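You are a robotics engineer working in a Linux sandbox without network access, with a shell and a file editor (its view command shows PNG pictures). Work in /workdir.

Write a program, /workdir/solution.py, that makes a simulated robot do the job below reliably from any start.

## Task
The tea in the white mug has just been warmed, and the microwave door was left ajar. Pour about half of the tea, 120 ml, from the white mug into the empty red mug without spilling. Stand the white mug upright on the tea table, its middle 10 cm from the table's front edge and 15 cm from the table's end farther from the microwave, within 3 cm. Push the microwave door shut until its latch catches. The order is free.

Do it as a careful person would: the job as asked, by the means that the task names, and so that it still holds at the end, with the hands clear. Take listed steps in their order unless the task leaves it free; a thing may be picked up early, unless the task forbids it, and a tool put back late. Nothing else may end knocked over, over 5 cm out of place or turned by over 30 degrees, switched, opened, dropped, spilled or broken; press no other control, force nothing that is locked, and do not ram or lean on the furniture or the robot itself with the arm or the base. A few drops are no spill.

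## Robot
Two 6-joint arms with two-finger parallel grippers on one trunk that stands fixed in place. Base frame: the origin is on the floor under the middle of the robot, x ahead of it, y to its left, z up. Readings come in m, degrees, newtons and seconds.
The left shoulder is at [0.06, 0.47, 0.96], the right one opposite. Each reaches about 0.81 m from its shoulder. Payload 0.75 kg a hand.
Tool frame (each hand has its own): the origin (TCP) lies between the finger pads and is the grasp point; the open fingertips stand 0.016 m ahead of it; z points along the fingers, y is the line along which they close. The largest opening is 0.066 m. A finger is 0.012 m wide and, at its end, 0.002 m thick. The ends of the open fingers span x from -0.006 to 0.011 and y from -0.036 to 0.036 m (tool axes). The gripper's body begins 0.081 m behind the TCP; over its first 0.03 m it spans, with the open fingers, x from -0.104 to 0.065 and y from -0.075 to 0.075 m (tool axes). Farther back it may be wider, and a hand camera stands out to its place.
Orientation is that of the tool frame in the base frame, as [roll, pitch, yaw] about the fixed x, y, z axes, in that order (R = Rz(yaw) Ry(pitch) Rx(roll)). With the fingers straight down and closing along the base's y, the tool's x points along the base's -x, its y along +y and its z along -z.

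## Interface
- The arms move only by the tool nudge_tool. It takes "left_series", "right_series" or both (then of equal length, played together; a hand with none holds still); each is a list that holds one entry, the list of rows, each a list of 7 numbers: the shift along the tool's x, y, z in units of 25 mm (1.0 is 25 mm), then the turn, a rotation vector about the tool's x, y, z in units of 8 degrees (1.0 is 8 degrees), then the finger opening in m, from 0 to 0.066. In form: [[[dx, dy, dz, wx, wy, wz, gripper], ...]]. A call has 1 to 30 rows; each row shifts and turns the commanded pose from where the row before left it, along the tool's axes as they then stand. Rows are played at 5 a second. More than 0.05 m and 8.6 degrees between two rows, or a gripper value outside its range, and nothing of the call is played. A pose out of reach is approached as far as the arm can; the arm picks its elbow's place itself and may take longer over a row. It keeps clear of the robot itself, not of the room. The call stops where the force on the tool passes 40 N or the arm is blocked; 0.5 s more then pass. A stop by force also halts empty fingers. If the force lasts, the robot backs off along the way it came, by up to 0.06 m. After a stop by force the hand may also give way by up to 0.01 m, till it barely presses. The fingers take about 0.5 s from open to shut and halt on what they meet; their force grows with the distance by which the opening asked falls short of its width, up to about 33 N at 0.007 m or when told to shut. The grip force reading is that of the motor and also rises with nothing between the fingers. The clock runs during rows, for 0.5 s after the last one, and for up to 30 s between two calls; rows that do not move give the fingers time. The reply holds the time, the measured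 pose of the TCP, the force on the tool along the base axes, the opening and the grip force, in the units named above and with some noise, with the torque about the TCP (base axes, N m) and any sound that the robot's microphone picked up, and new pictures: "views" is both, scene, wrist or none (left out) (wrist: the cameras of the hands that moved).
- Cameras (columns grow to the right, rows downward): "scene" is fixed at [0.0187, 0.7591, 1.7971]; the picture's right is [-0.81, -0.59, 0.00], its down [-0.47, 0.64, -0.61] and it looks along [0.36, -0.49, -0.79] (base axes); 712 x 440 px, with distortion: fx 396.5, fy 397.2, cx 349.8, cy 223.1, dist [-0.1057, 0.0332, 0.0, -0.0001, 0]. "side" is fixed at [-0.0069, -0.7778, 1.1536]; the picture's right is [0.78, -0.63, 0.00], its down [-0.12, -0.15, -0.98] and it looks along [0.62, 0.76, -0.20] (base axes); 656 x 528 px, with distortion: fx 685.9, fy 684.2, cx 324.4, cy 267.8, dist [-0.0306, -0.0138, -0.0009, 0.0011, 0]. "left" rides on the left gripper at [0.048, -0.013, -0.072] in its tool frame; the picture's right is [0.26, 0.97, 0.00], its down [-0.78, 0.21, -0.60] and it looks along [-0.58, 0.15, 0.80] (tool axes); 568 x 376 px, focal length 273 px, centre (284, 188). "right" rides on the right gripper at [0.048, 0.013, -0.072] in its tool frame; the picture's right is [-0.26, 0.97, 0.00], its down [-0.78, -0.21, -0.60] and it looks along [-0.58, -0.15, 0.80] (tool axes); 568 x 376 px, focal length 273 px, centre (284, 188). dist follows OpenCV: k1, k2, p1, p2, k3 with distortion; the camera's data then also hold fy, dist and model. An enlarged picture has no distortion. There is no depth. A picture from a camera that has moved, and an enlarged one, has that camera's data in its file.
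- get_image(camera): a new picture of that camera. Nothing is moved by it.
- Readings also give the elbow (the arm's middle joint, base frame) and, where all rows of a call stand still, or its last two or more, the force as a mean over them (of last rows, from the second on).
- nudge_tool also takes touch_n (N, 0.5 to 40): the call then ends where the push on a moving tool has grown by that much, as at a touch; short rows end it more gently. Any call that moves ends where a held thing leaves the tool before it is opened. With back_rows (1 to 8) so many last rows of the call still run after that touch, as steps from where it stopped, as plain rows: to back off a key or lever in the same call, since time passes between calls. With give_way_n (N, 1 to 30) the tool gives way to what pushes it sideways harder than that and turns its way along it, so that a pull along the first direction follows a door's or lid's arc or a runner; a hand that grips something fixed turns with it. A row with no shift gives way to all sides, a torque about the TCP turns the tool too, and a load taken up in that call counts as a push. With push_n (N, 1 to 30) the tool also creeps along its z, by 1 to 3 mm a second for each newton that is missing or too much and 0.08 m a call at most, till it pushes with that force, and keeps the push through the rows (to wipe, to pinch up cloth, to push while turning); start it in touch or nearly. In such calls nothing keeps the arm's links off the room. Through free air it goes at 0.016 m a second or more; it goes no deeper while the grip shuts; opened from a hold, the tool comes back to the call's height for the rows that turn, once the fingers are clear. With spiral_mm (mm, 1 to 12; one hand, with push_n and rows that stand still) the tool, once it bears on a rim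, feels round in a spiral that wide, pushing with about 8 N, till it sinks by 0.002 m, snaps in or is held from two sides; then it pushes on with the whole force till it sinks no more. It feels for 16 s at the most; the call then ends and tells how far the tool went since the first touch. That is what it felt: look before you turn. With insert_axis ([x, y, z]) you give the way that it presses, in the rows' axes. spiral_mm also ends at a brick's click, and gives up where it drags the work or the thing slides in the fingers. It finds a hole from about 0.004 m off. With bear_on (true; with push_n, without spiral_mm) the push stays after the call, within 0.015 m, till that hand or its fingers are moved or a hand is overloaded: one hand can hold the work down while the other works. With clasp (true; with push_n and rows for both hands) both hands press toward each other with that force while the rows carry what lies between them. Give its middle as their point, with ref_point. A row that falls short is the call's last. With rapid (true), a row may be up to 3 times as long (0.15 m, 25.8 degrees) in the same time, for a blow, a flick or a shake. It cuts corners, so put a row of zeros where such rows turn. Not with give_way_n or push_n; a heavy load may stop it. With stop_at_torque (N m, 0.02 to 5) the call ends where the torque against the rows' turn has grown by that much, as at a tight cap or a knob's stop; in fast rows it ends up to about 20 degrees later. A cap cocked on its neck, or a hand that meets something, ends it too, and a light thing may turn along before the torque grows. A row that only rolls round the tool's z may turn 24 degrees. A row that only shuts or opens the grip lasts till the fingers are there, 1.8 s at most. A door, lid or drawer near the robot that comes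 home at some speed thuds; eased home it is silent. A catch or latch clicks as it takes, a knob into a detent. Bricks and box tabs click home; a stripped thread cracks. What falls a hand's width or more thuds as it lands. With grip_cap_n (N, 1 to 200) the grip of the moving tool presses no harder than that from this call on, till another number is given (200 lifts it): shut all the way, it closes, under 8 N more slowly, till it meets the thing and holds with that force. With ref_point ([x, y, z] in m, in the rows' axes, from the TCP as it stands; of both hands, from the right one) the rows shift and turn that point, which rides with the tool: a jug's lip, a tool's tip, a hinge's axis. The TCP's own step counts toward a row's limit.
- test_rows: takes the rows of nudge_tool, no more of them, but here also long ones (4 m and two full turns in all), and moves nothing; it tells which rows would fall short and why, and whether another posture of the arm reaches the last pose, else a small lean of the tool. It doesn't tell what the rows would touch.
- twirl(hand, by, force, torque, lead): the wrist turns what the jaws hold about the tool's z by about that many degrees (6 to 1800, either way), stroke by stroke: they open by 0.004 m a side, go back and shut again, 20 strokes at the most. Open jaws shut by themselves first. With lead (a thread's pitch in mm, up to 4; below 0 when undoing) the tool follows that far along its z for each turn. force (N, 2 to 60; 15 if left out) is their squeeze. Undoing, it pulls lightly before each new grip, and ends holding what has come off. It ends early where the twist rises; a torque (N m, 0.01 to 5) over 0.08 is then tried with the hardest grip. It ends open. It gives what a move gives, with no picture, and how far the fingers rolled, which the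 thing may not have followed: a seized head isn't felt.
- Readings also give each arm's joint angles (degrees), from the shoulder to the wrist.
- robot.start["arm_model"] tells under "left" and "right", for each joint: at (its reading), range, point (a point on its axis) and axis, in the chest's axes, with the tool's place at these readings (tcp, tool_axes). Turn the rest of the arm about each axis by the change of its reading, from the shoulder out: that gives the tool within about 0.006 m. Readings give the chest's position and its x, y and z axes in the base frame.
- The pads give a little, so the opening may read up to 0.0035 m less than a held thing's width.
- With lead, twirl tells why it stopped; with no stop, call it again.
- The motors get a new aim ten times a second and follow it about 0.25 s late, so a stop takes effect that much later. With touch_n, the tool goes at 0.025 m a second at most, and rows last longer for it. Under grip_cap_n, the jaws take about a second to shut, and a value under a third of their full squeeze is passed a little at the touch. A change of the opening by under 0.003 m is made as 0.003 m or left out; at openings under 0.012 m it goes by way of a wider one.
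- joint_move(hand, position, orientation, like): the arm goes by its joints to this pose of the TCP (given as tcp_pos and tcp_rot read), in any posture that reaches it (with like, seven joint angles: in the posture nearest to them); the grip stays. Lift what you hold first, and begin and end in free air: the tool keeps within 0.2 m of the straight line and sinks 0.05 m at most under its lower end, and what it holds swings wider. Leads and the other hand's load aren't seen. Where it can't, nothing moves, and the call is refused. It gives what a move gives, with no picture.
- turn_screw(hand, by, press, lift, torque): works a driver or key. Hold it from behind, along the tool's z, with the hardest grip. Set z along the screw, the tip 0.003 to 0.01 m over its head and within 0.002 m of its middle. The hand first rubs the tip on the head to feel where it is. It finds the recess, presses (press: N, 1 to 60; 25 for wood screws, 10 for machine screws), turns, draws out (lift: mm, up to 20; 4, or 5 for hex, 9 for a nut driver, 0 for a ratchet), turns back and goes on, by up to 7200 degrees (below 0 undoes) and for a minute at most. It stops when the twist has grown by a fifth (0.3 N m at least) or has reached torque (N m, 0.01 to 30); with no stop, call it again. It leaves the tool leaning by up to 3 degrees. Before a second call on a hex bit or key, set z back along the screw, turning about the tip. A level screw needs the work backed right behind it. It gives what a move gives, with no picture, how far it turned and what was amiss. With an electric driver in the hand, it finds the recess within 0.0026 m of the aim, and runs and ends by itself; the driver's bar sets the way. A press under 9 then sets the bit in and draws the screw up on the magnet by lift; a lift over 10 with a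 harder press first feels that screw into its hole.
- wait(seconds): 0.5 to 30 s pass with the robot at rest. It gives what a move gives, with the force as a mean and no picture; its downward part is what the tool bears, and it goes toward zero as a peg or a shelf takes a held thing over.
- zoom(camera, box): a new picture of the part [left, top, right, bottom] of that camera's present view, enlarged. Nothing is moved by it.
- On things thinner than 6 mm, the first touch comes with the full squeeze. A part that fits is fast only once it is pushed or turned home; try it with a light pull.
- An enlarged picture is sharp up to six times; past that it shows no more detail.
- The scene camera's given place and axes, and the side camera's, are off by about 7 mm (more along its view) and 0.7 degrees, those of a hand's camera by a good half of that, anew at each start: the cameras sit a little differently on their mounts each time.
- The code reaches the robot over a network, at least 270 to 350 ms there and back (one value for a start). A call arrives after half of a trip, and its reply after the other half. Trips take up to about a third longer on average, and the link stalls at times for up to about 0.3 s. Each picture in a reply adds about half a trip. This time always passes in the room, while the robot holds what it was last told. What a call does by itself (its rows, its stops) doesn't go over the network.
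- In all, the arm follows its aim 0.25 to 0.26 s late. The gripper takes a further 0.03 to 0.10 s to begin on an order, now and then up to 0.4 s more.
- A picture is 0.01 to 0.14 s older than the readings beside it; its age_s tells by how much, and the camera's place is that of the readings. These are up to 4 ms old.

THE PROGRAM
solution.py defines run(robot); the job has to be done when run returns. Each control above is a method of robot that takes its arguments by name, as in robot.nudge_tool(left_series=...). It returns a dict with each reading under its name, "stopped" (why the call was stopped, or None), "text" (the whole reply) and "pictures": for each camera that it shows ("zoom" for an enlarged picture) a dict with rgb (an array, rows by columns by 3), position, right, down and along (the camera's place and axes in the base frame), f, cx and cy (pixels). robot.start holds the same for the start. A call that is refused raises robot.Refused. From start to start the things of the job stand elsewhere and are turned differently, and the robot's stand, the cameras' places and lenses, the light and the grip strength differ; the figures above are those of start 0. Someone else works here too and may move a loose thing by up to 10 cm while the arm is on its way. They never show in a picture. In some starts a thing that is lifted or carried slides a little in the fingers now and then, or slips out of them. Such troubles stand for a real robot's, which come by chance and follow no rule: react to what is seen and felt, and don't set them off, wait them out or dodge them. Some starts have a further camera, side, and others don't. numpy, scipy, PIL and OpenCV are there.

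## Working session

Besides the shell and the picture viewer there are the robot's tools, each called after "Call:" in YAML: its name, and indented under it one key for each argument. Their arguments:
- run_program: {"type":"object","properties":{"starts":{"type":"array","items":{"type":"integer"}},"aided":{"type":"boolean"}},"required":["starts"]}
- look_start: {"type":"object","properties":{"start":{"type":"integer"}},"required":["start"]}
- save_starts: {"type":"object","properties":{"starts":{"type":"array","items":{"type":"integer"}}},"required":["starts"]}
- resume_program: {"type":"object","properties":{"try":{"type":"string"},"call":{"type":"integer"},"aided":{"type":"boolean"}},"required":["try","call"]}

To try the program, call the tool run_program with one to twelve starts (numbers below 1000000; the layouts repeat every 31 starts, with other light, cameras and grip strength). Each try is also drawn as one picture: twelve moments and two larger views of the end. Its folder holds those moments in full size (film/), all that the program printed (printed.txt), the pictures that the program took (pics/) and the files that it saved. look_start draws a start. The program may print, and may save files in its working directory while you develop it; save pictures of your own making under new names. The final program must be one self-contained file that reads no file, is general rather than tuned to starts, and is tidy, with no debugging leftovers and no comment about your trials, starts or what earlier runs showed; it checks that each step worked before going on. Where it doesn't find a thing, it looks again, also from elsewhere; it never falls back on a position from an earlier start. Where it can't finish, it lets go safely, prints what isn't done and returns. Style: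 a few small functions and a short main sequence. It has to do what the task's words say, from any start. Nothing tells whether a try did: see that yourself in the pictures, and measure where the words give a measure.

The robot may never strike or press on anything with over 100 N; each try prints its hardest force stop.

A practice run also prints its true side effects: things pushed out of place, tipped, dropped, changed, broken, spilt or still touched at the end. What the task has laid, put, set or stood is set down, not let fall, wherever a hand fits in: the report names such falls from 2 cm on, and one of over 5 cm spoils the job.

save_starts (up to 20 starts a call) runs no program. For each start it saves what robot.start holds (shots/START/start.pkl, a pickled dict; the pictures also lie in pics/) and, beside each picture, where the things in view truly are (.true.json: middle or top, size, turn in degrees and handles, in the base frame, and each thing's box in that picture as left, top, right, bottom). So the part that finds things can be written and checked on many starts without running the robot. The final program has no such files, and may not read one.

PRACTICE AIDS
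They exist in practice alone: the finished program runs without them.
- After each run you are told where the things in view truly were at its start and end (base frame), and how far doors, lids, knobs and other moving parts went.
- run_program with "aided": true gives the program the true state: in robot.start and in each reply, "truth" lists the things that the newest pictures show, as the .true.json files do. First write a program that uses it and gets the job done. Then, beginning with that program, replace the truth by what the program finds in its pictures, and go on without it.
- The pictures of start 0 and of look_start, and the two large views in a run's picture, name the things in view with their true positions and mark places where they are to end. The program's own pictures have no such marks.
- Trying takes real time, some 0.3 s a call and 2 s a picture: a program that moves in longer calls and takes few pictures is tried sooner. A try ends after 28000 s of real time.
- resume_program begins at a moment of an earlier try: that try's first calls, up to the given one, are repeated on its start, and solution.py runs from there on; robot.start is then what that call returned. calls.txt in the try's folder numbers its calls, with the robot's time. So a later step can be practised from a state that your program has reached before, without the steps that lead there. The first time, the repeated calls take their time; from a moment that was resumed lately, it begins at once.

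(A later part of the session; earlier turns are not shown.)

```bash
cd /workdir && cat src/d_task.py
```

```text
# ---------------------------------------------------------------- the door

def measure_table(rig):
    """Finds each camera's fingers, and the table's front edge and free end."""
    world = rig.world
    world.assume("table", [0.48, 0.45, TABLE_TOP, 0, 0, 0], [0.05, 0.08, 0, 0, 0, 2])
    for side in REST:
        world.match(View(rig.robot.start["pictures"][side], side, rig.joints), "fingers", 15)
    found = 0
    for position, heading in (([0.36, 0.40, 1.08], 0), ([0.46, 0.40, 1.06], -65), ([0.36, 0.50, 1.05], -20),
                              ([0.38, 0.30, 1.08], 10)):
        if rig.travel("left", aim(position, heading, 90)):
            found += world.match(rig.look("left"), "table", 100, 0.2)
        if found >= 2 and world.spread[SLOTS["table"], SLOTS["table"]][1, 1] < 0.02 ** 2:
            return
    raise Trouble("the table's corner was not found")


def door_angle(rig):
    """The angle by which the door stands open."""
    world = rig.world
    for along, heading in ((-0.62, 15), (-0.55, 30), (-0.7, 0)):
        target = apply(rig.place("table"), [0.12, along, 0])
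        if rig.travel("right", rig.watching("right", target, heading, 58, 0.38, row=130)):
            view = rig.look("right")
            world.match(view, "table", 60, 0.15)
            if world.match(view, "door", 60, 0.5):
                return (world.mean[SLOTS["table"]] - world.mean[SLOTS["door"]])[5]
    raise Trouble("the microwave's door was not found")


def push_door(rig, angle):
    """Pushes the door along its arc with shut fingers, at the end in small steps; tells if the latch clicked."""
    def pushing(opening, standoff=0.0):
        return rig.place("door") @ turn(Z * (angle - opening)) @ aim([-0.017 - standoff, -0.21, 0.205], 8, 12)

    rig.fingers("right", 0.0)
    if not rig.travel("right", shift(0.03 * Z) @ pushing(angle + 3, 0.08)):
        raise Trouble("the door is out of reach")
    rig.go("right", pushing(angle + 3, 0.03))
    rig.heard = ""
    rig.move("right", *(pushing(opening) for opening in np.linspace(max(angle, 9), 9, 3)), pace=0.006)
    for opening in np.arange(8, -7, -0.8):
        if "click" in rig.heard or rig.reply["right_force"][0] < -28 or not rig.move("right", pushing(opening), pace=0.003):
            break
        note("text", "  push", opening, rig.tool("right")[:3, 3], rig.reply["right_force"], rig.heard)  # DEV
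    rig.move("right", pushing(0, 0.15))
    rig.fingers("right", OPEN)
    return "click" in rig.heard


def shut_door(rig):
    world = rig.world
    ajar = rig.place("table") @ shift([0.2, -0.38, 0]) @ turn(Z * -20)
    world.assume("door", numbers_of(ajar), [0.03, 0.04, 0, 0, 0, 8])
    angle = door_angle(rig)
    for _ in range(3):
        clicked = push_door(rig, angle)
        world.mean[SLOTS["door"]][5] += angle
        world.loosen("door", [0, 0, 0, 0, 0, 4])
        angle = door_angle(rig)
        note("text", "door after", angle, clicked)  # DEV
        if clicked and angle < 4:
            return
    raise Trouble("the latch did not catch")


# ---------------------------------------------------------------- finding and taking the mugs

def search(rig, side, name, stations, *bearing):
    """Looks for a mug from one station along the table after another."""
    for along in stations:
        if rig.travel(side, rig.watching(side, apply(rig.place("table"), [0.1, along, 0.05]), *bearing)):
            view = rig.look(side)
            rig.world.match(view, "table", 30, 0.15)
            if rig.world.find_mug(view, name):
                return True
    return False


def watch_red(rig):
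    """Finds the red mug and stations the right hand where its camera will see the pouring."""
    for bearing in (60, 45, 75):
        if search(rig, "right", "red", (-0.42, -0.55, -0.3), bearing, 52, 0.38, 160, 215):
            target = apply(rig.place("red"), 0.11 * Z) - 0.03 * X
            poses = [rig.watching("right", target, heading, 55, 0.36, 160, 230) for heading in (85, 75, 65, 55)]
            rig.go("right", next((pose for pose in poses if rig.route("right", [pose])), rig.tool("right")), within=0.02)
            view = rig.look("right")
            rig.world.match(view, "table", 15, 0.15)
            if rig.world.match(view, "red", 15):
                return
    raise Trouble("the red mug was not found")


def inspect_white(rig):
    """Finds the white mug and tells how many millilitres it holds."""
    for bearing in (-60, -45, -75):
        if search(rig, "left", "white", (-0.2, -0.08, -0.34, -0.45), bearing, 55, 0.33, 0, 130):
            middle = apply(rig.place("white"), 0.06 * Z)
            for elevation, distance, row in ((58, 0.28, 100), (48, 0.3, 110), (42, 0.34, 120)):
                if rig.travel("left", rig.watching("left", middle, bearing, elevation, distance, 0, row)):
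                    break
            view = rig.look("left", middle, 0.08)
            rig.world.loosen("white", [0.005, 0.005, 0, 0, 0, 0])
            tea = rig.world.match(view, "white") and rig.world.find_handle(view) and rig.world.tea_in(view, "white")
            if tea:
                return tea
    raise Trouble("the white mug and its tea were not found")


def grasp_white(rig):
    """Passes one finger through the white mug's handle and shuts the hand, unless the mug has been moved."""
    def approach(standoff):
        return rig.place("white") @ GRASP @ shift(-standoff * Z)

    if not rig.travel("left", shift(0.05 * Z) @ approach(0.16), -1):
        raise Trouble("the white mug's handle is out of reach")
    for lift, standoff in ((0.05, 0.16), (0, 0.13), (0, 0.065)):
        rig.go("left", shift(lift * Z) @ approach(standoff), within=0.005 + lift)
        rig.world.loosen("white", [0.008, 0.008, 0.002, 0, 0, 4])
        if not rig.world.match(rig.look("left"), "white"):
            return
    rig.fingers("left", 0.028)
    for standoff in (0.045, 0.028, 0.012, 0):
        rig.go("left", approach(standoff), within=0.002, pace=0.008)
    rig.holding = HANDLE_GAP[0] < rig.fingers("left", 0.0) < HANDLE_GAP[1]
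    note("text", "gap", rig.reply["left_finger_gap"], rig.reply["left_grip_force"])  # DEV


def let_go(rig):
    """Opens the left hand, draws it out of the handle and raises it."""
    pose, rig.holding = rig.tool("left"), False
    rig.fingers("left", max(0.026, rig.gap["left"]))
    rig.move("left", pose @ shift(-0.06 * Z), pace=0.008)
    rig.fingers("left", OPEN)
    rig.move("left", shift(0.07 * Z) @ pose @ shift(-0.14 * Z))


def with_mug(rig, poses):
    """The left hand's poses that put the held mug at these poses."""
    if not rig.holding:
        raise Trouble("the white mug slipped out of the hand")
    hold = invert(rig.place("held")) @ rig.tool("left")
    return [pose @ hold for pose in poses]


def carry(rig, pose, within=0.005):
    rig.go("left", *with_mug(rig, [pose]), within=within, pace=0.012, swing=3)


def take_white(rig):
    """Lifts the white mug by its handle and tells how many millilitres it holds."""
    for _ in range(4):
        tea = inspect_white(rig)
        grasp_white(rig)
        if rig.holding:
            rig.world.assume("held", [0, 0, 0, 2, -4, 8], [0.005, 0.006, 0.005, 3, 4, 6])
            rig.move("left", shift(0.015 * Z) @ rig.tool("left"), pace=0.003)
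        if rig.holding:
            carry(rig, shift(0.125 * Z) @ rig.place("white"), within=0.02)
            return tea
        let_go(rig)
    raise Trouble("the white mug could not be taken")


def check_held(rig, view):
    """Measures anew how the white mug sits in the fingers; tells if it could."""
    for slide in (1, 4):
        rig.world.loosen("held", slide * np.array([0.002, 0.002, 0.002, 1.5, 2, 1.5]))
        if rig.world.match(view, "held", 25 + 15 * slide):
            return True
    return False


# ---------------------------------------------------------------- pouring

BACK, EXTRA = 0.002, 4


def left_in_mug(tilt):
    """The millilitres that a mug holds at this tilt."""
    x = np.linspace(-MUG_BORE, MUG_BORE, 201)
    depth = np.maximum(0, MUG_HEIGHT - MUG_FLOOR - (x + MUG_BORE) * np.tan(np.radians(tilt)))
    return 1e6 * (2 * np.sqrt(np.maximum(0, MUG_BORE ** 2 - x ** 2)) * depth).sum() * (x[1] - x[0])


def tilt_for(millilitres):
    tilts = np.arange(80, 0, -0.5)
    return np.interp(millilitres, [left_in_mug(tilt) for tilt in tilts], tilts)


def rolled(rig, mug, tilts):
    """The poses at these tilts that the held mug reaches from the pose `mug` by the wrist's roll alone."""
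    hold, rolls = with_mug(rig, [np.eye(4)])[0], np.arange(100, -120, -2.0)
    reached = np.array([tilt_of(mug @ hold @ turn(Z * roll) @ invert(hold)) for roll in rolls])
    onward = slice(reached.argmin(), None)
    return [mug @ hold @ turn(Z * roll) @ invert(hold) for roll in np.interp(tilts, reached[onward], rolls[onward])]


def clearance(mug, points):
    """How far the nearest of these points is from a mug's body."""
    x, y, z = apply(invert(mug), points).T
    beside, beyond = np.hypot(x, y) - MUG_RADIUS, np.abs(z - MUG_HEIGHT / 2) - MUG_HEIGHT / 2
    return np.hypot(np.maximum(beside, 0), np.maximum(beyond, 0)).min()


def over_red(rig, stance, tilt, peak, gap):
    """The white mug's pose at this tilt, on the roll that brings its lip over the red mug and leaves that gap."""
    centre = apply(rig.place("red"), MUG_HEIGHT * Z)
    rings = ((MUG_RADIUS, 0), (0.062, -0.015), (0.072, -0.026))  # the rim, and wherever the handle may be
    red = centre + np.concatenate([arc(radius, height, 0, 2 * np.pi, 36)[:, 0] for radius, height in rings])
    wanted, flowing, *others = rolled(rig, stance, [tilt, peak - 4, *np.linspace(0, peak, 9)])
    lip = apply(flowing, MUG_BORE * unit(flowing[2, :3] * [-1, -1, 0]) + MUG_HEIGHT * Z)
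    offset = centre - lip - BACK * unit(flowing[:3, 2] * [1, 1, 0])
    while min(clearance(mug, red - offset) for mug in others) < gap:
        offset = offset + 0.001 * Z
    return shift(offset) @ wanted


def choose_stance(rig, first, peak):
    """The plainest turn and lean of the white mug from which it pours with the elbow and the wrist well bent."""
    def ease(stance):
        path = rig.route("left", with_mug(rig, [over_red(rig, stance, tilt, peak, 0.035) for tilt in (0, peak)]))
        return min(0, path[-1][2] - 65, -20 - path[-1][4]) if path else -np.inf

    leans = np.clip(first, 0, [0, 10, 20])
    return max((turn(Z * yaw) @ turn(X * lean) for lean in leans for yaw in (176, 168, 184, 160)), key=ease)


def line_up(rig, first, peak):
    """Lowers the white mug over the red one by sight, tilted to `first`; tells if the red one is in its place."""
    stance = choose_stance(rig, first, peak)
    note('text', 'stance', numbers_of(stance)[3:].round())  # DEV
    for tilt, gap in [(0, 0.035), (first, 0.024)] + 3 * [(first, 0.012)]:
        carry(rig, over_red(rig, stance, tilt, peak, gap), within=gap / 4)
        view = rig.look("right", apply(rig.place("held") + rig.place("red"), 0.05 * Z) / 2, 0.125)
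        if not check_held(rig, view):
            raise Trouble("the white mug is not seen in the hand")
        view.cover(view.lay(body_outline, rig.world.relative(view, "held"))[1])
        rig.world.loosen("red", [0.003, 0.003, 0, 0, 0, 0])
        if not rig.world.match(view, "red", 20):
            return False
        miss = apply(over_red(rig, stance, peak, peak, 0.012) - rolled(rig, rig.place("held"), [peak])[0], MUG_HEIGHT * Z)
        note("text", "miss", miss * 1000)  # DEV
        if np.linalg.norm(miss) < 0.004:
            break
    return True


def withdraw(rig):
    """Rolls the white mug upright and carries it to above its spot."""
    rig.move("left", *with_mug(rig, rolled(rig, rig.place("held"), [0])), swing=4)
    carry(rig, shift(0.125 * Z) @ spot(rig), within=0.02)


def pour(rig, tea, rest):
    """Tips the mug in one brisk stroke, since a trickle runs down its wall; tells if the red mug was there for it."""
    first, peak = tilt_for(tea) - 8, tilt_for(rest) + EXTRA
    ready = line_up(rig, first, peak)
    if ready:
        tilts = np.r_[np.arange(peak, first, -3)[::-1], np.full(8, peak), np.arange(peak - 6, first, -6)]
        note("text", "POUR", tea, first, peak, tilt_of(rig.place("held")))  # DEV
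        rig.move("left", *with_mug(rig, rolled(rig, rig.place("held"), tilts)), swing=8)
    withdraw(rig)
    return ready


def tea_in_red(rig):
    """The millilitres in the red mug."""
    for _ in range(2):
        view = rig.look("right", apply(rig.place("red"), 0.06 * Z))
        rig.world.loosen("red", [0.003, 0.003, 0, 0, 0, 0])
        tea = rig.world.match(view, "red", 15) and rig.world.tea_in(view, "red")
        note("text", "RED", tea)  # DEV
        if tea:
            return tea
        watch_red(rig)
    raise Trouble("no tea is seen in the red mug")


def serve(rig):
    watch_red(rig)
    tea = take_white(rig)
    rest = tea - WANTED_ML
    for _ in range(5):
        if not pour(rig, tea, rest):
            watch_red(rig)
            continue
        missing = WANTED_ML - tea_in_red(rig)
        if missing < -20:
            raise Trouble(f"about {-missing:.0f} ml too much ran out")
        if missing < 14:
            return
        rest -= missing
    raise Trouble("the red mug did not get its share")


# ---------------------------------------------------------------- standing the mug on its spot

def spot(rig):
    """The white mug's pose on its spot; its middle is taken a little towards its handle."""
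    return rig.place("table") @ shift(SPOT) @ turn(Z * 180) @ shift(-MIDDLE * X)


def set_down(rig, place):
    """Lowers the white mug until the table bears it, and lets go."""
    carry(rig, shift(0.035 * Z) @ place)
    check_held(rig, rig.look("right", apply(rig.place("held"), 0.05 * Z), 0.09))
    carry(rig, shift(0.025 * Z) @ place)
    stalls = 0
    for _ in range(14):
        height = rig.place("held")[2, 3] - TABLE_TOP
        free = rig.move("left", *with_mug(rig, [shift((height - 0.005) * Z) @ place]), pace=0.002)
        stalls = stalls + 1 if rig.place("held")[2, 3] - TABLE_TOP > height - 0.0012 else 0
        note("text", "  down", height, rig.place("held")[2, 3], rig.reply["left_force"])  # DEV
        if not free or stalls > (height > 0.008):
            break
    rig.world.assume("white", numbers_of(place), [0.012, 0.012, 0, 0, 0, 8])
    let_go(rig)


def stand_white(rig):
    for _ in range(3):
        if not rig.holding:
            take_white(rig)
        withdraw(rig)
        set_down(rig, spot(rig))
        rig.travel("left", rig.watching("left", apply(rig.place("table"), SPOT / 2), -20, 58, 0.36, 0, 110))
        view = rig.look("left")
        if not (rig.world.match(view, "table", 30, 0.15) and rig.world.match(view, "white", 40, 0.6)):
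            inspect_white(rig)
        miss = apply(rig.place("white"), MIDDLE * X) - apply(rig.place("table"), SPOT)
        note("text", "placed", miss)  # DEV
        if np.linalg.norm(miss) < 0.018:
            return
    raise Trouble("the white mug does not stay on its spot")


def run(robot):
    rig = Rig(robot)
    measure_table(rig)
    for job, step in (("shutting the microwave", shut_door), ("pouring the tea", serve), ("standing the white mug", stand_white)):
        try:
            step(rig)
        except (Trouble, robot.Refused) as trouble:
            print(f"Not done: {job}, because {trouble}.")
            say(traceback.format_exc())  # DEV
```

```bash
cd /workdir && cat src/b_vision.py; cat src/z_dev.py
```

```text
# ---------------------------------------------------------------- outlines
# An outline is an array of short segments, each with its thing on the left as seen from the eye.

def segments(points):
    return np.stack([points[:-1], points[1:]], axis=1)


def stroke(start, end, count):
    return segments(np.linspace(start, end, count + 1))


def arc(radius, height, start, end, count):
    angle = np.linspace(start, end, count + 1)
    return segments(np.c_[radius * np.cos(angle), radius * np.sin(angle), np.full(count + 1, height)])


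def finger_outline(eye):
    one = np.concatenate([stroke(*FINGER[:2], 12), stroke(*FINGER[1:3], 8), stroke(*FINGER[3:], 12)])
    return np.concatenate([one * [1, -1, 1], one[:, ::-1]])


def table_outline(eye):
    return np.concatenate([stroke(0.35 * X, 0 * X, 35), stroke(0 * X, -0.8 * Y, 80)])


def door_outline(eye):
    foot, free = DOOR_FOOT * Z, -DOOR_WIDTH * Y
    return np.concatenate([stroke(foot, foot + free, 50), stroke(foot + free, 0.06 * Z + free, 10)])


def body_outline(eye):
    facing = np.arctan2(eye[1], eye[0])
    half = np.arccos(min(0.9, MUG_RADIUS / np.hypot(*eye[:2])))
    left, right = facing - half, facing + half
    top = arc(MUG_RADIUS, MUG_HEIGHT, right, left + 2 * np.pi * (eye[2] > MUG_HEIGHT), 28)
    foot = arc(MUG_FOOT, 0.002, left, right - 2 * np.pi * (eye[2] < 0), 22)
    return np.concatenate([top, foot[1:-1], stroke(top[-1, 1], foot[0, 0], 18)[1:-1],
                           stroke(foot[-1, 1], top[0, 0], 18)[1:-1]])


def crosses_body(points, eye):
    """Which points, given in a mug's frame, lie on a line of sight through that mug's body."""
    rays = points + np.linspace(-0.12, 0.12, 81)[:, None, None] * unit(eye - points)
    within = (np.hypot(rays[..., 0], rays[..., 1]) < MUG_RADIUS) & (rays[..., 2] > 0) & (rays[..., 2] < MUG_HEIGHT)
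    return within.any(0)


def handle_outline(eye):
    """Both flanks of the handle's bar, where they stand clear of the mug's body."""
    bar = np.array([np.interp(np.linspace(0, 8, 21), range(9), column) for column in HANDLE.T]).T
    along = unit(np.gradient(bar, axis=0))
    flank, thick, wide = unit(np.cross(along, eye - bar)), HANDLE_HALF_THICK * np.cross(along, Y), HANDLE_HALF_WIDE * Y
    a, b = (flank * thick).sum(1, keepdims=True), (flank * wide).sum(1, keepdims=True)
    reach = (a * thick + b * wide) / np.hypot(a, b)
    flanks = np.concatenate([segments(bar + reach), segments(bar - reach)[:, ::-1]])
    return flanks[~crosses_body(flanks.mean(1), eye)]


def white_mug_outline(eye):
    return np.concatenate([body_outline(eye), handle_outline(eye)])


def red_mug_outline(eye):
    facing = np.arctan2(eye[1], eye[0])
    lining = arc(MUG_RADIUS - 0.0015, MUG_HEIGHT - 0.001, facing + 1.3, facing - 1.3, 20)
    return np.concatenate([body_outline(eye), lining])


# ---------------------------------------------------------------- pictures

def whiteness(light, a, b):
    return light - 1.2 * np.hypot(a, b)


def redness(light, a, b):
    return np.maximum(a, 0.4 * a)


def greenness(light, a, b):
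    return 0.6 * light - a - 0.3 * b


def darkness(light, a, b):
    return -light - 0.5 * np.hypot(a, b)


def sample(image, pixels):
    """Image values at these pixels; NaN outside the picture."""
    if not pixels.size:
        return np.zeros(pixels.shape[:-1])
    flat = pixels.reshape(len(pixels), -1, 2).astype(np.float32)
    values = cv2.remap(image, flat, None, cv2.INTER_LINEAR, borderMode=cv2.BORDER_CONSTANT, borderValue=np.nan)
    return values.reshape(pixels.shape[:-1])


class View:
    """A wrist camera's picture, with the joint readings of its moment."""

    def __init__(self, picture, side, joints):
        self.side, self.joints = side, joints
        self.focal, self.centre = picture["f"], np.array([picture["cx"], picture["cy"]])
        self.lab = cv2.cvtColor(picture["rgb"].astype(np.float32) / 255, cv2.COLOR_RGB2Lab)
        self.covered = np.zeros(self.lab.shape[:2], np.uint8)

    def project(self, points):
        """Pixels of points given in the camera's frame."""
        return self.centre + self.focal * points[..., :2] / np.maximum(points[..., 2:], 0.005)

    def lay(self, outline, pose):
        """Of an outline at this pose before the camera: the points ahead, their pixels and outward normals."""
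        outline = outline(invert(pose)[:3, 3])
        outline = outline[apply(pose, outline)[..., 2].min(1) > 0.02]
        ends, points = self.project(apply(pose, outline)), outline.mean(1)
        return points, self.project(apply(pose, points)), unit(ends[:, 1] - ends[:, 0] + 1e-9)[:, ::-1] * [-1, 1]

    def cover(self, pixels):
        """Leaves the hull of these pixels out of all matching."""
        hull = cv2.convexHull(np.clip(pixels, -30000, 30000).astype(np.int32))
        cv2.fillConvexPoly(self.covered, hull, 1)
        cv2.polylines(self.covered, [hull], True, 1, 7)

    def shade(self, colour, blur):
        image = cv2.GaussianBlur(colour(*cv2.split(self.lab)), (0, 0), blur)
        return np.where(self.covered, np.nan, image).astype(np.float32)


def contrast(image, pixels, normals, span):
    """By how much the image is stronger inside an outline than outside."""
    return sample(image, pixels - span * normals) - sample(image, pixels + span * normals)


def support(image, pixels, normals, span):
    """How well an outline lies on edges; points out of sight count for nothing."""
    return np.nansum(np.tanh(np.maximum(contrast(image, pixels, normals, span), 0) / 25) - 0.25, axis=-1)


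# ---------------------------------------------------------------- the running estimate

OUTLINES = {"fingers": finger_outline, "table": table_outline, "door": door_outline, "white": white_mug_outline,
            "held": white_mug_outline, "red": red_mug_outline}
COLOURS = {"fingers": darkness, "table": greenness, "door": darkness, "white": whiteness, "held": whiteness,
           "red": redness}
FINE = np.linspace(-0.008, 0.008, 9)
SLOTS = {name: slice(6 * i, 6 * i + 6) for i, name in enumerate(
    ["left", "right", "left camera", "right camera", "table", "door", "white", "held", "red"])}


def pose_of(numbers):
    return shift(numbers[:3]) @ turn(np.r_[numbers[3:5], 0]) @ turn(Z * numbers[5])


def numbers_of(pose):
    lean = unit(np.cross(Z, pose[:3, 2]) + 1e-12) * tilt_of(pose)
    return np.r_[pose[:3, 3], lean[:2], heading_of((turn(-lean) @ pose)[:, 0])]


class World:
    """A Gaussian estimate of the joints' offsets, the cameras' mounts and the things' poses."""

    def __init__(self, start):
        self.arms = {side: Arm(start, side) for side in ("left", "right")}
        self.mean, self.spread = np.zeros(6 * len(SLOTS)), np.eye(6 * len(SLOTS)) * 1e-12
        self.mounts, self.travelled, self.outlines = {}, {}, dict(OUTLINES)
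        self.random = np.random.default_rng(0)
        for side, arm in self.arms.items():
            picture = start["pictures"][side]
            camera = shift(picture["position"])
            camera[:3, :3] = Rotation.from_matrix(np.c_[picture["right"], picture["down"], picture["along"]]).as_matrix()
            self.mounts[side], self.travelled[side] = invert(arm.tool(arm.home)) @ camera, 0
            self.assume(side + " camera", np.zeros(6), [0.003, 0.003, 0.005, 0.4, 0.4, 0.4])
            errors = np.linalg.inv(arm.jacobian(arm.home)) * [0.004, 0.004, 0.004, 2.5, 2.5, 3.5]
            self.spread[SLOTS[side], SLOTS[side]] = errors @ errors.T + 0.1 * np.eye(6)

    def assume(self, name, mean, deviation):
        slot = SLOTS[name]
        self.spread[slot], self.spread[:, slot] = 0, 0
        self.mean[slot], self.spread[slot, slot] = mean, np.diag(np.square(deviation) + 1e-12)

    def loosen(self, name, deviation):
        self.spread[SLOTS[name], SLOTS[name]] += np.diag(np.square(deviation))

    def tool(self, side, joints, state=None):
        state = self.mean if state is None else state
        return self.arms[side].tool(joints[side] + state[SLOTS[side]])

    def camera(self, side, joints, state=None):
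        state = self.mean if state is None else state
        return self.tool(side, joints, state) @ self.mounts[side] @ pose_of(state[SLOTS[side + " camera"]])

    def place(self, name, joints=None, state=None):
        state = self.mean if state is None else state
        pose = pose_of(state[SLOTS[name]])
        if name == "held":  # its numbers tell how the mug has shifted and turned in the fingers, about the TCP
            return self.tool("left", joints, state) @ invert(GRASP) @ shift(GRASP[:3, 3]) @ pose @ shift(-GRASP[:3, 3])
        return pose

    def relative(self, view, name, state=None):
        """A thing's pose in the frame of the view's camera."""
        state = self.mean if state is None else state
        if name == "fingers":
            return invert(self.mounts[view.side] @ pose_of(state[SLOTS[view.side + " camera"]]))
        return invert(self.camera(view.side, view.joints, state)) @ self.place(name, view.joints, state)

    def view(self, picture, side, joints):
        """Takes in a picture; the joints' offsets have drifted a little on the way to it."""
        for arm, degrees in self.travelled.items():
            self.loosen(arm, np.full(6, 0.25 * min(1, degrees / 40) ** 0.5))
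            self.travelled[arm] = 0
        view = View(picture, side, joints)
        for mirror in ([1, 1, 1], [1, -1, 1]):
            pixels = view.project(apply(self.relative(view, "fingers"), FINGER * mirror))
            view.cover(np.r_[pixels, pixels[[1, 3]] + 20 * (pixels[[0, 4]] - pixels[[1, 3]])])
        return view

    def trace(self, view, name, state):
        """A thing's outline in the picture: pixels, outward normals, and the pixels' slope by the state."""
        middle, pixels, normals = view.lay(self.outlines[name], self.relative(view, name, state))
        slope = np.zeros(pixels.shape + state.shape)
        for slot in {view.side + " camera", view.side, name, "left" if name == "held" else name} & set(SLOTS):
            for i in range(SLOTS[slot].start, SLOTS[slot].stop):
                nudged = self.relative(view, name, state + 1e-5 * (np.arange(len(state)) == i))
                slope[..., i] = (view.project(apply(nudged, middle)) - pixels) / 1e-5
        return pixels, normals, slope

    def roam(self, view, name, state, reach):
        """A random search, coarse to fine, for the state that lays the outline on edges of its colour."""
        prior, root = np.linalg.inv(self.spread), np.linalg.cholesky(self.spread)
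        while reach > 1.5:
            pixels, normals, slope = self.trace(view, name, state)
            span = np.clip(reach / 3, 1.5, 5)
            image = view.shade(COLOURS[name], span / 2)
            inside = np.isfinite(sample(image, pixels))
            if inside.sum() < 10:
                break
            across = np.einsum("nd,ndk->nk", normals[inside], slope[inside]) @ root / inside.sum() ** 0.5
            effects, ways = (part[:6] for part in np.linalg.svd(across, full_matrices=False)[1:])
            sizes = (effects > 0.3) / np.sqrt(0.5 + (effects / reach) ** 2)
            steps = self.random.standard_normal((1500, 6)) * sizes @ ways @ root.T
            score = support(image, pixels + np.tensordot(steps, slope, (1, 2)), normals, span)
            off = state + steps - self.mean
            best = np.argsort(((off @ prior) * off).sum(1) * 0.25 - score)[:5]
            state, reach = state + steps[best[:1 if reach > 6 else 5]].mean(0), reach / 1.7
        return state

    def settle(self, view, name, state):
        """Draws the outline onto the nearest edges; gives state, spread and the shares in view and on edges."""
        prior, scale = np.linalg.inv(self.spread), (view.focal / 273) ** 0.5
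        image = view.shade(COLOURS[name], 0.8 * scale)
        for reach in scale * np.array([5, 4, 3, 2.5, 2.5]):
            pixels, normals, slope = self.trace(view, name, state)
            offsets = np.linspace(-reach, reach, 41)
            found = contrast(image, pixels + offsets[:, None, None] * normals, normals, scale)
            inside, found = np.isfinite(found).all(0), np.nan_to_num(found)
            miss, strength = offsets[found.argmax(0)], np.clip(found.max(0) / 8, 0, 1)
            weight = inside * strength ** 2 * (1 - (miss / reach) ** 2) ** 2
            across = np.einsum("nd,ndk->nk", normals, slope)
            spread = np.linalg.inv(prior + across.T * weight @ across / scale ** 2)
            state = state + spread @ (across.T * weight @ miss / scale ** 2 - prior @ (state - self.mean))
        return state, spread, inside.mean(), weight.sum() / max(1, inside.sum())

    def match(self, view, name, reach=30, least=0.3):
        """Finds a thing within about `reach` pixels of its estimate and learns from it; tells if it did."""
        state, spread, in_view, on_edges = self.settle(view, name, self.roam(view, name, self.mean, reach))
        note("match", name, view, in_view, on_edges, self, state)  # DEV
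        if in_view < least or on_edges < 0.55:
            return False
        self.mean, self.spread = state, (spread + spread.T) / 2
        return True

    def likeliest(self, view, name, outline, poses, span):
        """The pose at which an outline lies best on edges of a thing's colour, and how well."""
        camera, image = invert(self.camera(view.side, view.joints)), view.shade(COLOURS[name], span / 2)
        scores = [support(image, *view.lay(outline, camera @ pose)[1:], span) for pose in poses]
        return poses[np.argmax(scores)], max(scores)

    def find_mug(self, view, name):
        """Searches the table's front half for a mug's body and checks its wall's colour; tells if it is there."""
        pose = self.place("table")
        for xs, ys, span in ((np.arange(0.03, 0.3, 0.01), np.arange(-0.87, 0, 0.01), 4), (FINE, FINE, 2)):
            pose = self.likeliest(view, name, body_outline, [pose @ shift([x, y, 0]) for x in xs for y in ys], span)[0]
        self.assume(name, numbers_of(pose), [0.005, 0.005, 0, 0, 0, 0])
        self.outlines["white"] = body_outline if name == "white" else self.outlines["white"]
        pose = self.relative(view, name)
        wall = MUG_RADIUS * unit(invert(pose)[:3, 3] * [1, 1, 0]) + np.linspace(0.2, 0.8, 7)[:, None] * MUG_HEIGHT * Z
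        tone = sample(view.shade(COLOURS[name], 2), view.project(apply(pose, wall)))
        note("text", "wall", name, tone.round())  # DEV
        return (tone > 15).sum() >= 4 and self.match(view, name, 5, 0.6)

    def find_handle(self, view):
        """Searches round the white mug's body for its handle; tells if it is there."""
        poses = [self.place("white") @ turn(Z * angle) for angle in range(0, 360, 2)]
        pose, score = self.likeliest(view, "white", handle_outline, poses, 4)
        note("text", "handle", score, numbers_of(pose)[5])  # DEV
        self.mean[SLOTS["white"]], self.outlines["white"] = numbers_of(pose), white_mug_outline
        self.loosen("white", [0, 0, 0, 0, 0, 5])
        return score > 10 and self.match(view, "white", 10)

    def tea_in(self, view, name):
        """The millilitres in an upright mug, from where its far wall meets the tea; None if that is not seen."""
        pose = self.relative(view, name)
        eye = invert(pose)[:3, 3]
        far = np.arctan2(-eye[1], -eye[0])
        heights = np.arange(MUG_FLOOR - 0.01, MUG_HEIGHT - 0.005, 0.00025)
        wall = np.array([arc(MUG_BORE, height, far - 0.7, far + 0.7, 24).mean(1) for height in heights])
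        exits = wall + (eye - wall) * ((MUG_HEIGHT - wall[..., 2:]) / (eye[2] - wall[..., 2:]))
        tone = sample(view.shade(whiteness, 0.8), view.project(apply(pose, wall)))
        tone[np.hypot(exits[..., 0], exits[..., 1]) > MUG_BORE - 0.001] = np.nan
        rise = tone[8:] - tone[:-8]
        seen = np.isfinite(rise).sum(1) >= 8
        if not seen.any():
            return None
        steps = np.nanmedian(rise[seen], axis=1)
        level = heights[4:-4][seen][steps.argmax()]
        note("level", name, view, level, steps.max(), heights, tone)  # DEV
        return 1e6 * np.pi * MUG_BORE ** 2 * (level - MUG_FLOOR) if steps.max() > 10 else None



# ---------------- development wrapper
import pickle, time, traceback
np.set_printoptions(precision=4, suppress=True, linewidth=200)
LOG, NOTES, COUNT = [], [], [0]
class Logged:
    def __init__(s, robot): s.r, s.start, s.Refused = robot, robot.start, robot.Refused
    def __getattr__(s, name):
        def call(**kw):
            out = getattr(s.r, name)(**kw); LOG.append((name, kw, out)); return out
        return call
def say(*a): NOTES.append(f"[{len(LOG)}] " + " ".join(f"{x:.4g}" if isinstance(x, float) else str(x) for x in a))
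def note(kind, *a):
    if kind == "text": say(*a)
    elif kind == "move":
        side, goal, rig = a; t = rig.tool(side)
        say("  mv", side[0], "t", rig.reply["time"], goal[:3, 3].round(3), "err", ((t - goal)[:3, 3] * 1000).round(1), rotation_of(t @ invert(goal)).round(1), "q", rig.joints[side].round(), "F", rig.reply[side + "_force"], rig.reply[side + "_finger_gap"], rig.reply["stopped"] or "")
    elif kind == "match":
        name, view, in_view, on_edges, w, state = a
        lab = f"{COUNT[0]} {name} {in_view:.2f} {on_edges:.2f}"
        say("match", lab, numbers_of(w.place(name, view.joints, state)) if name in SLOTS else state[SLOTS[view.side + " camera"]], state[SLOTS["held"]] if name == "held" else "")
        im = (cv2.cvtColor(view.lab, cv2.COLOR_Lab2RGB)[:, :, ::-1] * 255).clip(0, 255).astype(np.uint8)
        im = cv2.resize(im, None, fx=2, fy=2); m = cv2.resize(view.covered, None, fx=2, fy=2) > 0; im[m] = (im[m] * 0.8 + [40, 0, 0]).clip(0, 255)
        for u in view.lay(w.outlines[name], w.relative(view, name, state))[1]:
            if np.abs(u).max() < 3000: cv2.circle(im, tuple(np.round(u * 2 + .5).astype(int)), 2, (255, 0, 255), -1)
        cv2.putText(im, lab, (10, 740), 0, 1.2, (0, 0, 0), 7); cv2.putText(im, lab, (10, 740), 0, 1.2, (255, 255, 255), 2)
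        cv2.imwrite(f"ov{COUNT[0]:03d}.jpg", im); COUNT[0] += 1
    elif kind == "level":
        name, view, level, step, heights, tone = a
        say("level", COUNT[0], name, level * 1000, "step", float(step))
        im = (cv2.cvtColor(view.lab, cv2.COLOR_Lab2RGB)[:, :, ::-1] * 255).clip(0, 255).astype(np.uint8); im = cv2.resize(im, None, fx=2, fy=2)
        t = cv2.resize((np.nan_to_num(tone[::-1], nan=-30) * 2 + 60).clip(0, 255).astype(np.uint8), (96, 752)); im[:, :96] = t[..., None]
        v = int(752 * (heights[-1] - level) / (heights[-1] - heights[0])); cv2.line(im, (80, v), (120, v), (255, 0, 255), 2)
        cv2.putText(im, f"{COUNT[0]} {name} {level*1000:.1f}", (110, 740), 0, 1.2, (255, 255, 255), 2)
        cv2.imwrite(f"ov{COUNT[0]:03d}.jpg", im); COUNT[0] += 1
_run = run
def run(robot):
    try: _run(Logged(robot))
    except Exception:
        say(traceback.format_exc()); print(traceback.format_exc()[-200:])
    finally:
        open("notes.txt", "w").write("\n".join(NOTES) + "\n"); pickle.dump((robot.start, LOG), open("log.pkl", "wb"))
```

```bash
cd /workdir && cat an10.py; echo ------; cat t18.py; echo ------; cat t16.py; echo -----; cat g.sh; echo ----; cat edlib.py; echo ----; cat lay.py; echo; ls runs | tail -30; cat x2s.py
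```

```text
import pickle,glob,sys,numpy as np
exec(open('src/a_geom.py').read())
np.set_printoptions(precision=2,suppress=True,linewidth=200)
def moment(arm,q,kg):
    links=list(arm.links(q)); pts=np.array([apply(l,p) for l,p in zip(links,arm.points)]); ax=links[1][:3,:3]@arm.axes[1]
    tool=links[-1]@arm.tip
    P=[pts[2],pts[4],apply(tool,[0,0,-0.1]),apply(tool@invert(GRASP),[0,0,.04])]
    return sum(m*9.81*abs(np.cross(p-pts[1],Z)@ax) for m,p in zip((0.8,0.55,0.85,kg),P))
if __name__=='__main__':
  s0=pickle.load(open('runs/012_start36/log.pkl','rb'))[0]; arm=Arm(s0,'left')
  for lab,q in (('ok',(46.4,86.5)),('ok',(39.3,84.5)),('no',(45.8,81)),('no',(39,78))): print(lab,moment(arm,np.array([35.4,*q,-74.1,-31.5,17.4]),.55))
  for p in sorted(glob.glob('runs/00[89]_start*/log.pkl')+glob.glob('runs/01[012]_start*/log.pkl')):
    s,L=pickle.load(open(p,'rb')); arm=Arm(s,'left'); arm.limits[2,0]=0; prev=None; ok=[]; no=[]; kg=.55
    for i,(n,kw,o) in enumerate(L):
        if 'left_joint angles' not in o: continue
        q=np.array(o['left_joint angles'])[Arm.MOVING]
        if n=='nudge_tool' and 'left_series' in kw and o['left_finger_gap']<.02 and prev is not None:
            rows=np.array(kw['left_series'][0]); pose=arm.tool(prev); qq=prev; Q=[prev]
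            for r in rows:
                pose=pose@shift(r[:3]*.025)@turn(r[3:6]*8); x=arm.solve(pose,qq); qq=qq if x is None else x; Q.append(qq)
            Q=np.array(Q); tilt=[tilt_of(arm.tool(x)@invert(GRASP)) for x in Q]
            if max(tilt)>52: kg=.43
            k=Q[:,1].argmax(); up=Q[k,1]-Q[-1,1]
            if up>4.5:
                G=moment(arm,Q[k] if k else prev,kg)
                (no if o['stopped'] else ok).append(round(G,2))
        prev=q
    print(p[5:16],'rose',sorted(ok)[-3:],'failed',no)
------
from devlib import *
from lay import layouts
from an10 import moment
exec(open('solution.py').read().split('def run(robot):\n    import')[0].split('ARM_START')[0])
def note(*a): pass
class R: start=pickle.load(open('shots/0/start.pkl','rb'))
rig=Rig(R); w=rig.world; rig.holding=True; arm=w.arms['left']
for s,(W,Rd,T) in layouts().items():
    w.assume('table',T,np.zeros(6)); w.assume('red',Rd,np.zeros(6)); w.assume('held',[0,0,0,2,-4,8],np.zeros(6))
    q=rig.postures('left',pose_of(W)@GRASP,-1)[0]; o='%2d dist %.3f lift %.1f'%(s,np.hypot(Rd[0]-.06,Rd[1]-.47),moment(arm,q,.55))
    rig.joints['left']=rig.postures('left',shift(.125*Z)@pose_of(W)@GRASP,-1)[0]
    for yaw,lean in ((176,0),(160,0),(176,20),(160,20),(145,20),(160,-15)):
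        st=turn(Z*yaw)@turn(X*lean); p=rig.route('left',with_mug(rig,[over_red(rig,st,t,70,.012) for t in (0,36)]))
        o+=' | '+('%.1f %.1f e%3.0f'%(moment(arm,p[-1],.55),moment(arm,p[-1],.43),p[-1][2]) if p else '      --      ')
    print(o)
------
from devlib import *
from lay import layouts
exec(open('solution.py').read().split('# ---------------- development')[0])
N=[]
def note(*a): N.append(a)
class R: start=pickle.load(open('shots/0/start.pkl','rb'))
rig=Rig(R); w=rig.world; rig.holding=True
def jump(pose):
    N.clear(); goals=rig.stairs('left',with_mug(rig,[pose])[0]); p=rig.route('left',goals,0.012,3)
    if p is None: return ' XX'
    rig.joints['left']=p[-1]
    return ' s%d'%N[-1][-1] if N else ' --'
for s,(W,Rd,T) in layouts().items():
    if s not in (0,5,7,11,17,20,25,28): continue
    w.assume('table',T,np.zeros(6)); o=''
    for yaw,d in ((0,(0,0)),(14,(0,0)),(7,(0,-.06)),(7,(0,-.1))):
        w.assume('red',Rd+np.r_[d,0,0,0,0],np.zeros(6)); w.assume('held',[0,0,0,2,-4,yaw],np.zeros(6))
        rig.joints['left']=rig.postures('left',shift(.125*Z)@pose_of(W)@GRASP,-1)[0]
        t=time.time(); y=choose_stance(rig,34,64); t=time.time()-t
        o+=' | %3.0f %2.0f'%(numbers_of(y)[5]%360,tilt_of(y))+jump(over_red(rig,y,0,64,.035)); o+=' e%3.0f w%4.0f r%3.0f'%tuple(rig.joints['left'][[2,4,5]])
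        o+=jump(over_red(rig,y,0,64,.012)); o+=jump(shift(.125*Z)@spot(rig))
    print('%2d'%s,o,'%.1fs'%t)
-----
#!/bin/bash
# g.sh run-prefix : key notes of each start
for f in /workdir/runs/$1_start*; do echo "== $(basename $f)"; grep -E "${2:-POUR|RED|level|placed|door after|gap|match .* held|handle|stance|miss|stairs|stopped|Trouble|Error}" $f/notes.txt | cut -c1-170 | sed 's/  */ /g'; done
----
def sub(path, old, new):
    s=open(path).read(); assert s.count(old)==1,(path,old,s.count(old)); open(path,'w').write(s.replace(old,new))
def cut(path, start, end, new):
    s=open(path).read(); i=s.index(start); j=s.index(end,i); open(path,'w').write(s[:i]+new+s[j:])
a,b,c,d,z=('src/a_geom.py','src/b_vision.py','src/c_motion.py','src/d_task.py','src/z_dev.py')
----
import json,glob,numpy as np,pickle
def layouts():
    out={}
    for s in range(31):
        L=[t for f in glob.glob(f'shots/{s}/pics/*.true.json') for t in json.load(open(f))['things']]
        ms={tuple(t['centre']):t['yaw'] for t in L if t['name']=='mug' and t['centre'][2]<0.9}
        ms=sorted(ms.items(),key=lambda m:-m[0][1]); pv=[t['pivot'] for t in L if t['name']=='microwave door']; tb=([t['top'] for t in L if t['name']=='tea table'] or [[pv[0][0]-0.084,pv[0][1]-0.078]])[0]
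        ax=[np.r_[np.array(c[:2])-0.019*np.array([np.cos(np.radians(y)),np.sin(np.radians(y))]),0.78,0,0,y] for c,y in ms]
        if len(ax)==2: out[s]=(ax[0],ax[1],np.array([tb[0]-0.11,tb[1]+0.45,0.78,0,0,0]))
    return out

007_start2
007_start5
007_start9
008_start0
009_start31
009_start33
009_start36
009_start40
009_start42
009_start48
010_start36
010_start42
010_start51
010_start56
010_start62
010_start7
011_start36
011_start40
011_start42
011_start48
011_start51
012_start36
012_start48
012_start51
012_start62
013_start36
014_start36
015_start36
016_start36
017_start36
ARM_START={'arm_model': {'left': {'at': [-32.44, 2.55, 0.0, 85.4, -0.01, 94.33, -32.42], 'range': [[-175.0, 175.0], [-104.0, 70.0], [0.0, 0.0], [2.0, 178.0], [-175.0, 175.0], [-105.0, 126.0], [-175.0, 175.0]], 'point': [[0.06, 0.47, -0.0481], [0.06, 0.47, 0.0], [0.06, 0.47, 0.0], [0.1215, 0.5091, 0.2971], [0.2902, 0.6163, 0.3042], [0.3745, 0.6699, 0.3078], [0.371, 0.6677, 0.2031]], 'axis': [[0.0, 0.0, -1.0], [-0.5364, 0.844, 0.0], [0.0, 0.0, 0.0], [-0.5364, 0.844, 0.0], [-0.8434, -0.5361, -0.0358], [-0.5364, 0.8439, 0.0002], [0.0336, 0.0212, 0.9992]], 'slides': [False, False, False, False, False, False, False], 'tcp': [0.3679, 0.6657, 0.1082], 'tool_axes': [[-0.9995, -0.0008, 0.0329], [-0.0015, 0.9998, -0.0211], [-0.0328, -0.0212, -0.9992]]}, 'right': {'at': [38.95, 0.68, 0.0, 85.0, -0.04, 94.78, 38.82], 'range': [[-175.0, 175.0], [-104.0, 70.0], [0.0, 0.0], [2.0, 178.0], [-175.0, 175.0], [-105.0, 126.0], [-175.0, 175.0]], 'point': [[0.06, -0.47, -0.0481], [0.06, -0.47, 0.0], [0.06, -0.47, 0.0], [0.1091, -0.4303, 0.2993], [0.2641, -0.305, 0.3143], [0.3417, -0.2423, 0.3219], [0.3411, -0.2429, 0.2171]], 'axis': [[0.0, 0.0, 1.0], [-0.6287, 0.7777, 0.0], [0.0, 0.0, 0.0], [-0.6287, 0.7777, 0.0], [0.7754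, 0.6269, 0.0753], [-0.6286, 0.7777, -0.0008], [-0.0058, -0.0057, -1.0]], 'slides': [False, False, False, False, False, False, False], 'tcp': [0.3406, -0.2434, 0.1221], 'tool_axes': [[-1.0, -0.0015, 0.005], [-0.0015, 1.0, -0.0057], [-0.005, -0.0057, -1.0]]}}, 'chest position': [-0.0001, -0.0, 0.9601], 'chest axes': [[1.0, 0.0, 0.0], [0.0, 1.0, 0.0], [0.0, 0.0, 1.0]]}
def run(robot):
    import pickle
    s0 = ARM_START
    arm = Arm(s0, "left"); arm.limits[2, 0] = 0
    def state(o):
        q = np.array(o["left_joint angles"])[Arm.MOVING]
        links = list(arm.links(q)); pts = np.array([apply(l, p) for l, p in zip(links, arm.points)]); ax = np.array([l[:3, :3] @ a for l, a in zip(links, arm.axes)])
        F = np.array(o["left_force"]); return q, np.cross(ax, pts[4] - pts) @ F + ax @ np.array(o["left_torque"]), F
    q0, t, F = state(robot.start); say(q0, t, F)
    cmd = q0 + [0, -0.3, -1.0, 0, 0, 0]; tot = np.zeros(6)
    def seq(ds):
        nonlocal cmd, tot
        rows = []
        for a, b in ds:
            d = np.array([0, a, b, 0, 0, 0])
            s = invert(arm.tool(cmd)) @ arm.tool(cmd + d); cmd = cmd + d; tot = tot + d
            rows.append(np.r_[s[:3, 3] / 0.025, rotation_of(s) / 8, 0].tolist())
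        o = robot.nudge_tool(left_series=[rows]); q, t, F = state(o)
        say("cmd", tot[1:3], "q", (q - q0)[1:3].round(1), "tau", t[1:3].round(1), "F", np.linalg.norm(F).round(), (o["stopped"] or "")[:20])
        if o["stopped"]: cmd = q.copy(); tot = q - q0
        return o["stopped"]
    seq([(-0.7, -0.1)] * 12)
    for k in range(4):
        if seq([(0.8, -0.2)] * 6): break
        say("lever", np.degrees(arm.jacobian(cmd + [0, 0.3, 1.2, 0, 0, 0])[2, 1]).round(3), cmd.round())
        if seq([(-0.7, -0.1)] * 4) or any(seq([(-0.5, -0.15)]) for _ in range(5)): break
        if seq([(0, -1.0)] * 4): break
```

```bash
cd /workdir && grep -v "^\[.*match" runs/012_start36/notes.txt | cut -c1-220 | tail -50
```

```text
[65]   stairs [ 48.  52.  51. -93. -38.  45.] [   9.   22.  104. -106.  -61.   19.] True
[66]   mv l t 122 [0.497 0.23  0.938] err [ -51.8 -382.3   51.2] [-16.9   3.4  -3.4] q [ 48.  52.  50. -97. -38.  50.] F [4.7, -4.7, 0.1] 0.0084 stopped in row 5 (left hand): the force on the tool passed its limit at 40 
[66]   stairs [ 48.  52.  50. -97. -38.  50.] [   9.   22.  104. -106.  -61.   19.] True
[67]   mv l t 124 [0.497 0.23  0.938] err [ -45.5 -375.2   47.7] [-15.1   5.5  -2.7] q [  47.   52.   50. -101.  -40.   55.] F [-0.9, 2.3, 0.2] 0.0084 stopped in row 6 (left hand): the force on the tool passed its limit 
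[67] Traceback (most recent call last):
  File "solution.py", line 950, in run
    step(rig)
    ~~~~^^^^^
  File "solution.py", line 892, in serve
    if not pour(rig, tea, rest):
           ~~~~^^^^^^^^^^^^^^^^
  File "solution.py", line 870, in pour
    withdraw(rig)
    ~~~~~~~~^^^^^
  File "solution.py", line 859, in withdraw
    carry(rig, shift(0.125 * Z) @ spot(rig), within=0.02)
    ~~~~~^^^^^^^^^^^^^^^^^^^^^^^^^^^^^^^^^^^^^^^^^^^^^^^^
  File "solution.py", line 754, in carry
    rig.go("left", *with_mug(rig, [pose]), within=within, pace=0.012, swing=3)
    ~~~~~~^^^^^^^^^^^^^^^^^^^^^^^^^^^^^^^^^^^^^^^^^^^^^^^^^^^^^^^^^^^^^^^^^^^^
  File "solution.py", line 552, in go
    raise Trouble(f"the {side} arm was stopped: {self.reply['stopped']}")
<run_path>.Trouble: the left arm was stopped: stopped in row 6 (left hand): the force on the tool passed its limit at 40 N (the readings are from after the stop); the commanded pose is now the measured one

[68]   mv l t 125.4 [ 0.451 -0.146  0.986] err [-1.1 -0.6 -0.4] [ 0.1 -0.  -0.1] q [  47.   52.   50. -101.  -40.   47.] F [-3.7, 4.9, -0.5] 0.0084 
[68]   stairs [  47.   52.   50. -101.  -40.   47.] [   9.   22.  104. -106.  -61.   19.] True
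[69]   mv l t 127.4 [0.497 0.23  0.938] err [ -43.  -369.7   42.7] [-12.1  -0.2  -5.7] q [  46.   52.   49. -105.  -41.   52.] F [0.5, 1.2, 0.0] 0.0084 stopped in row 5 (left hand): the force on the tool passed its limit
[69]   stairs [  46.   52.   49. -105.  -41.   52.] [   9.   22.  104. -106.  -61.   19.] True
[70]   mv l t 129.5 [0.497 0.23  0.938] err [ -36.7 -361.9   40.7] [-10.2   1.9  -5. ] q [  46.   52.   48. -109.  -43.   58.] F [0.5, 2.2, -0.1] 0.0084 stopped in row 6 (left hand): the force on the tool passed its limi
[70]   stairs [  46.   52.   48. -109.  -43.   58.] [   9.   22.  104. -106.  -61.   19.] True
[71]   mv l t 131.5 [0.497 0.23  0.938] err [ -34.4 -355.6   37.9] [-8.2  4.4 -4.5] q [  45.   52.   47. -113.  -44.   63.] F [-3.0, 4.3, -1.2] 0.0084 stopped in row 5 (left hand): the force on the tool passed its limit 
[71]   stairs [  45.   52.   47. -113.  -44.   63.] [   9.   22.  104. -106.  -61.   19.] True
[72]   mv l t 133.6 [0.497 0.23  0.938] err [ -24.6 -342.5   35. ] [-6.3  6.8 -3.6] q [  43.   52.   46. -116.  -47.   67.] F [6.8, -5.7, 0.6] 0.0084 stopped in row 6 (left hand): the force on the tool passed its limit a
[72] Traceback (most recent call last):
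  File "solution.py", line 950, in run
    step(rig)
    ~~~~^^^^^
  File "solution.py", line 932, in stand_white
    withdraw(rig)
    ~~~~~~~~^^^^^
  File "solution.py", line 859, in withdraw
    carry(rig, shift(0.125 * Z) @ spot(rig), within=0.02)
    ~~~~~^^^^^^^^^^^^^^^^^^^^^^^^^^^^^^^^^^^^^^^^^^^^^^^^
  File "solution.py", line 754, in carry
    rig.go("left", *with_mug(rig, [pose]), within=within, pace=0.012, swing=3)
    ~~~~~~^^^^^^^^^^^^^^^^^^^^^^^^^^^^^^^^^^^^^^^^^^^^^^^^^^^^^^^^^^^^^^^^^^^^
  File "solution.py", line 552, in go
    raise Trouble(f"the {side} arm was stopped: {self.reply['stopped']}")
<run_path>.Trouble: the left arm was stopped: stopped in row 6 (left hand): the force on the tool passed its limit at 40 N (the readings are from after the stop); the commanded pose is now the measured one
```

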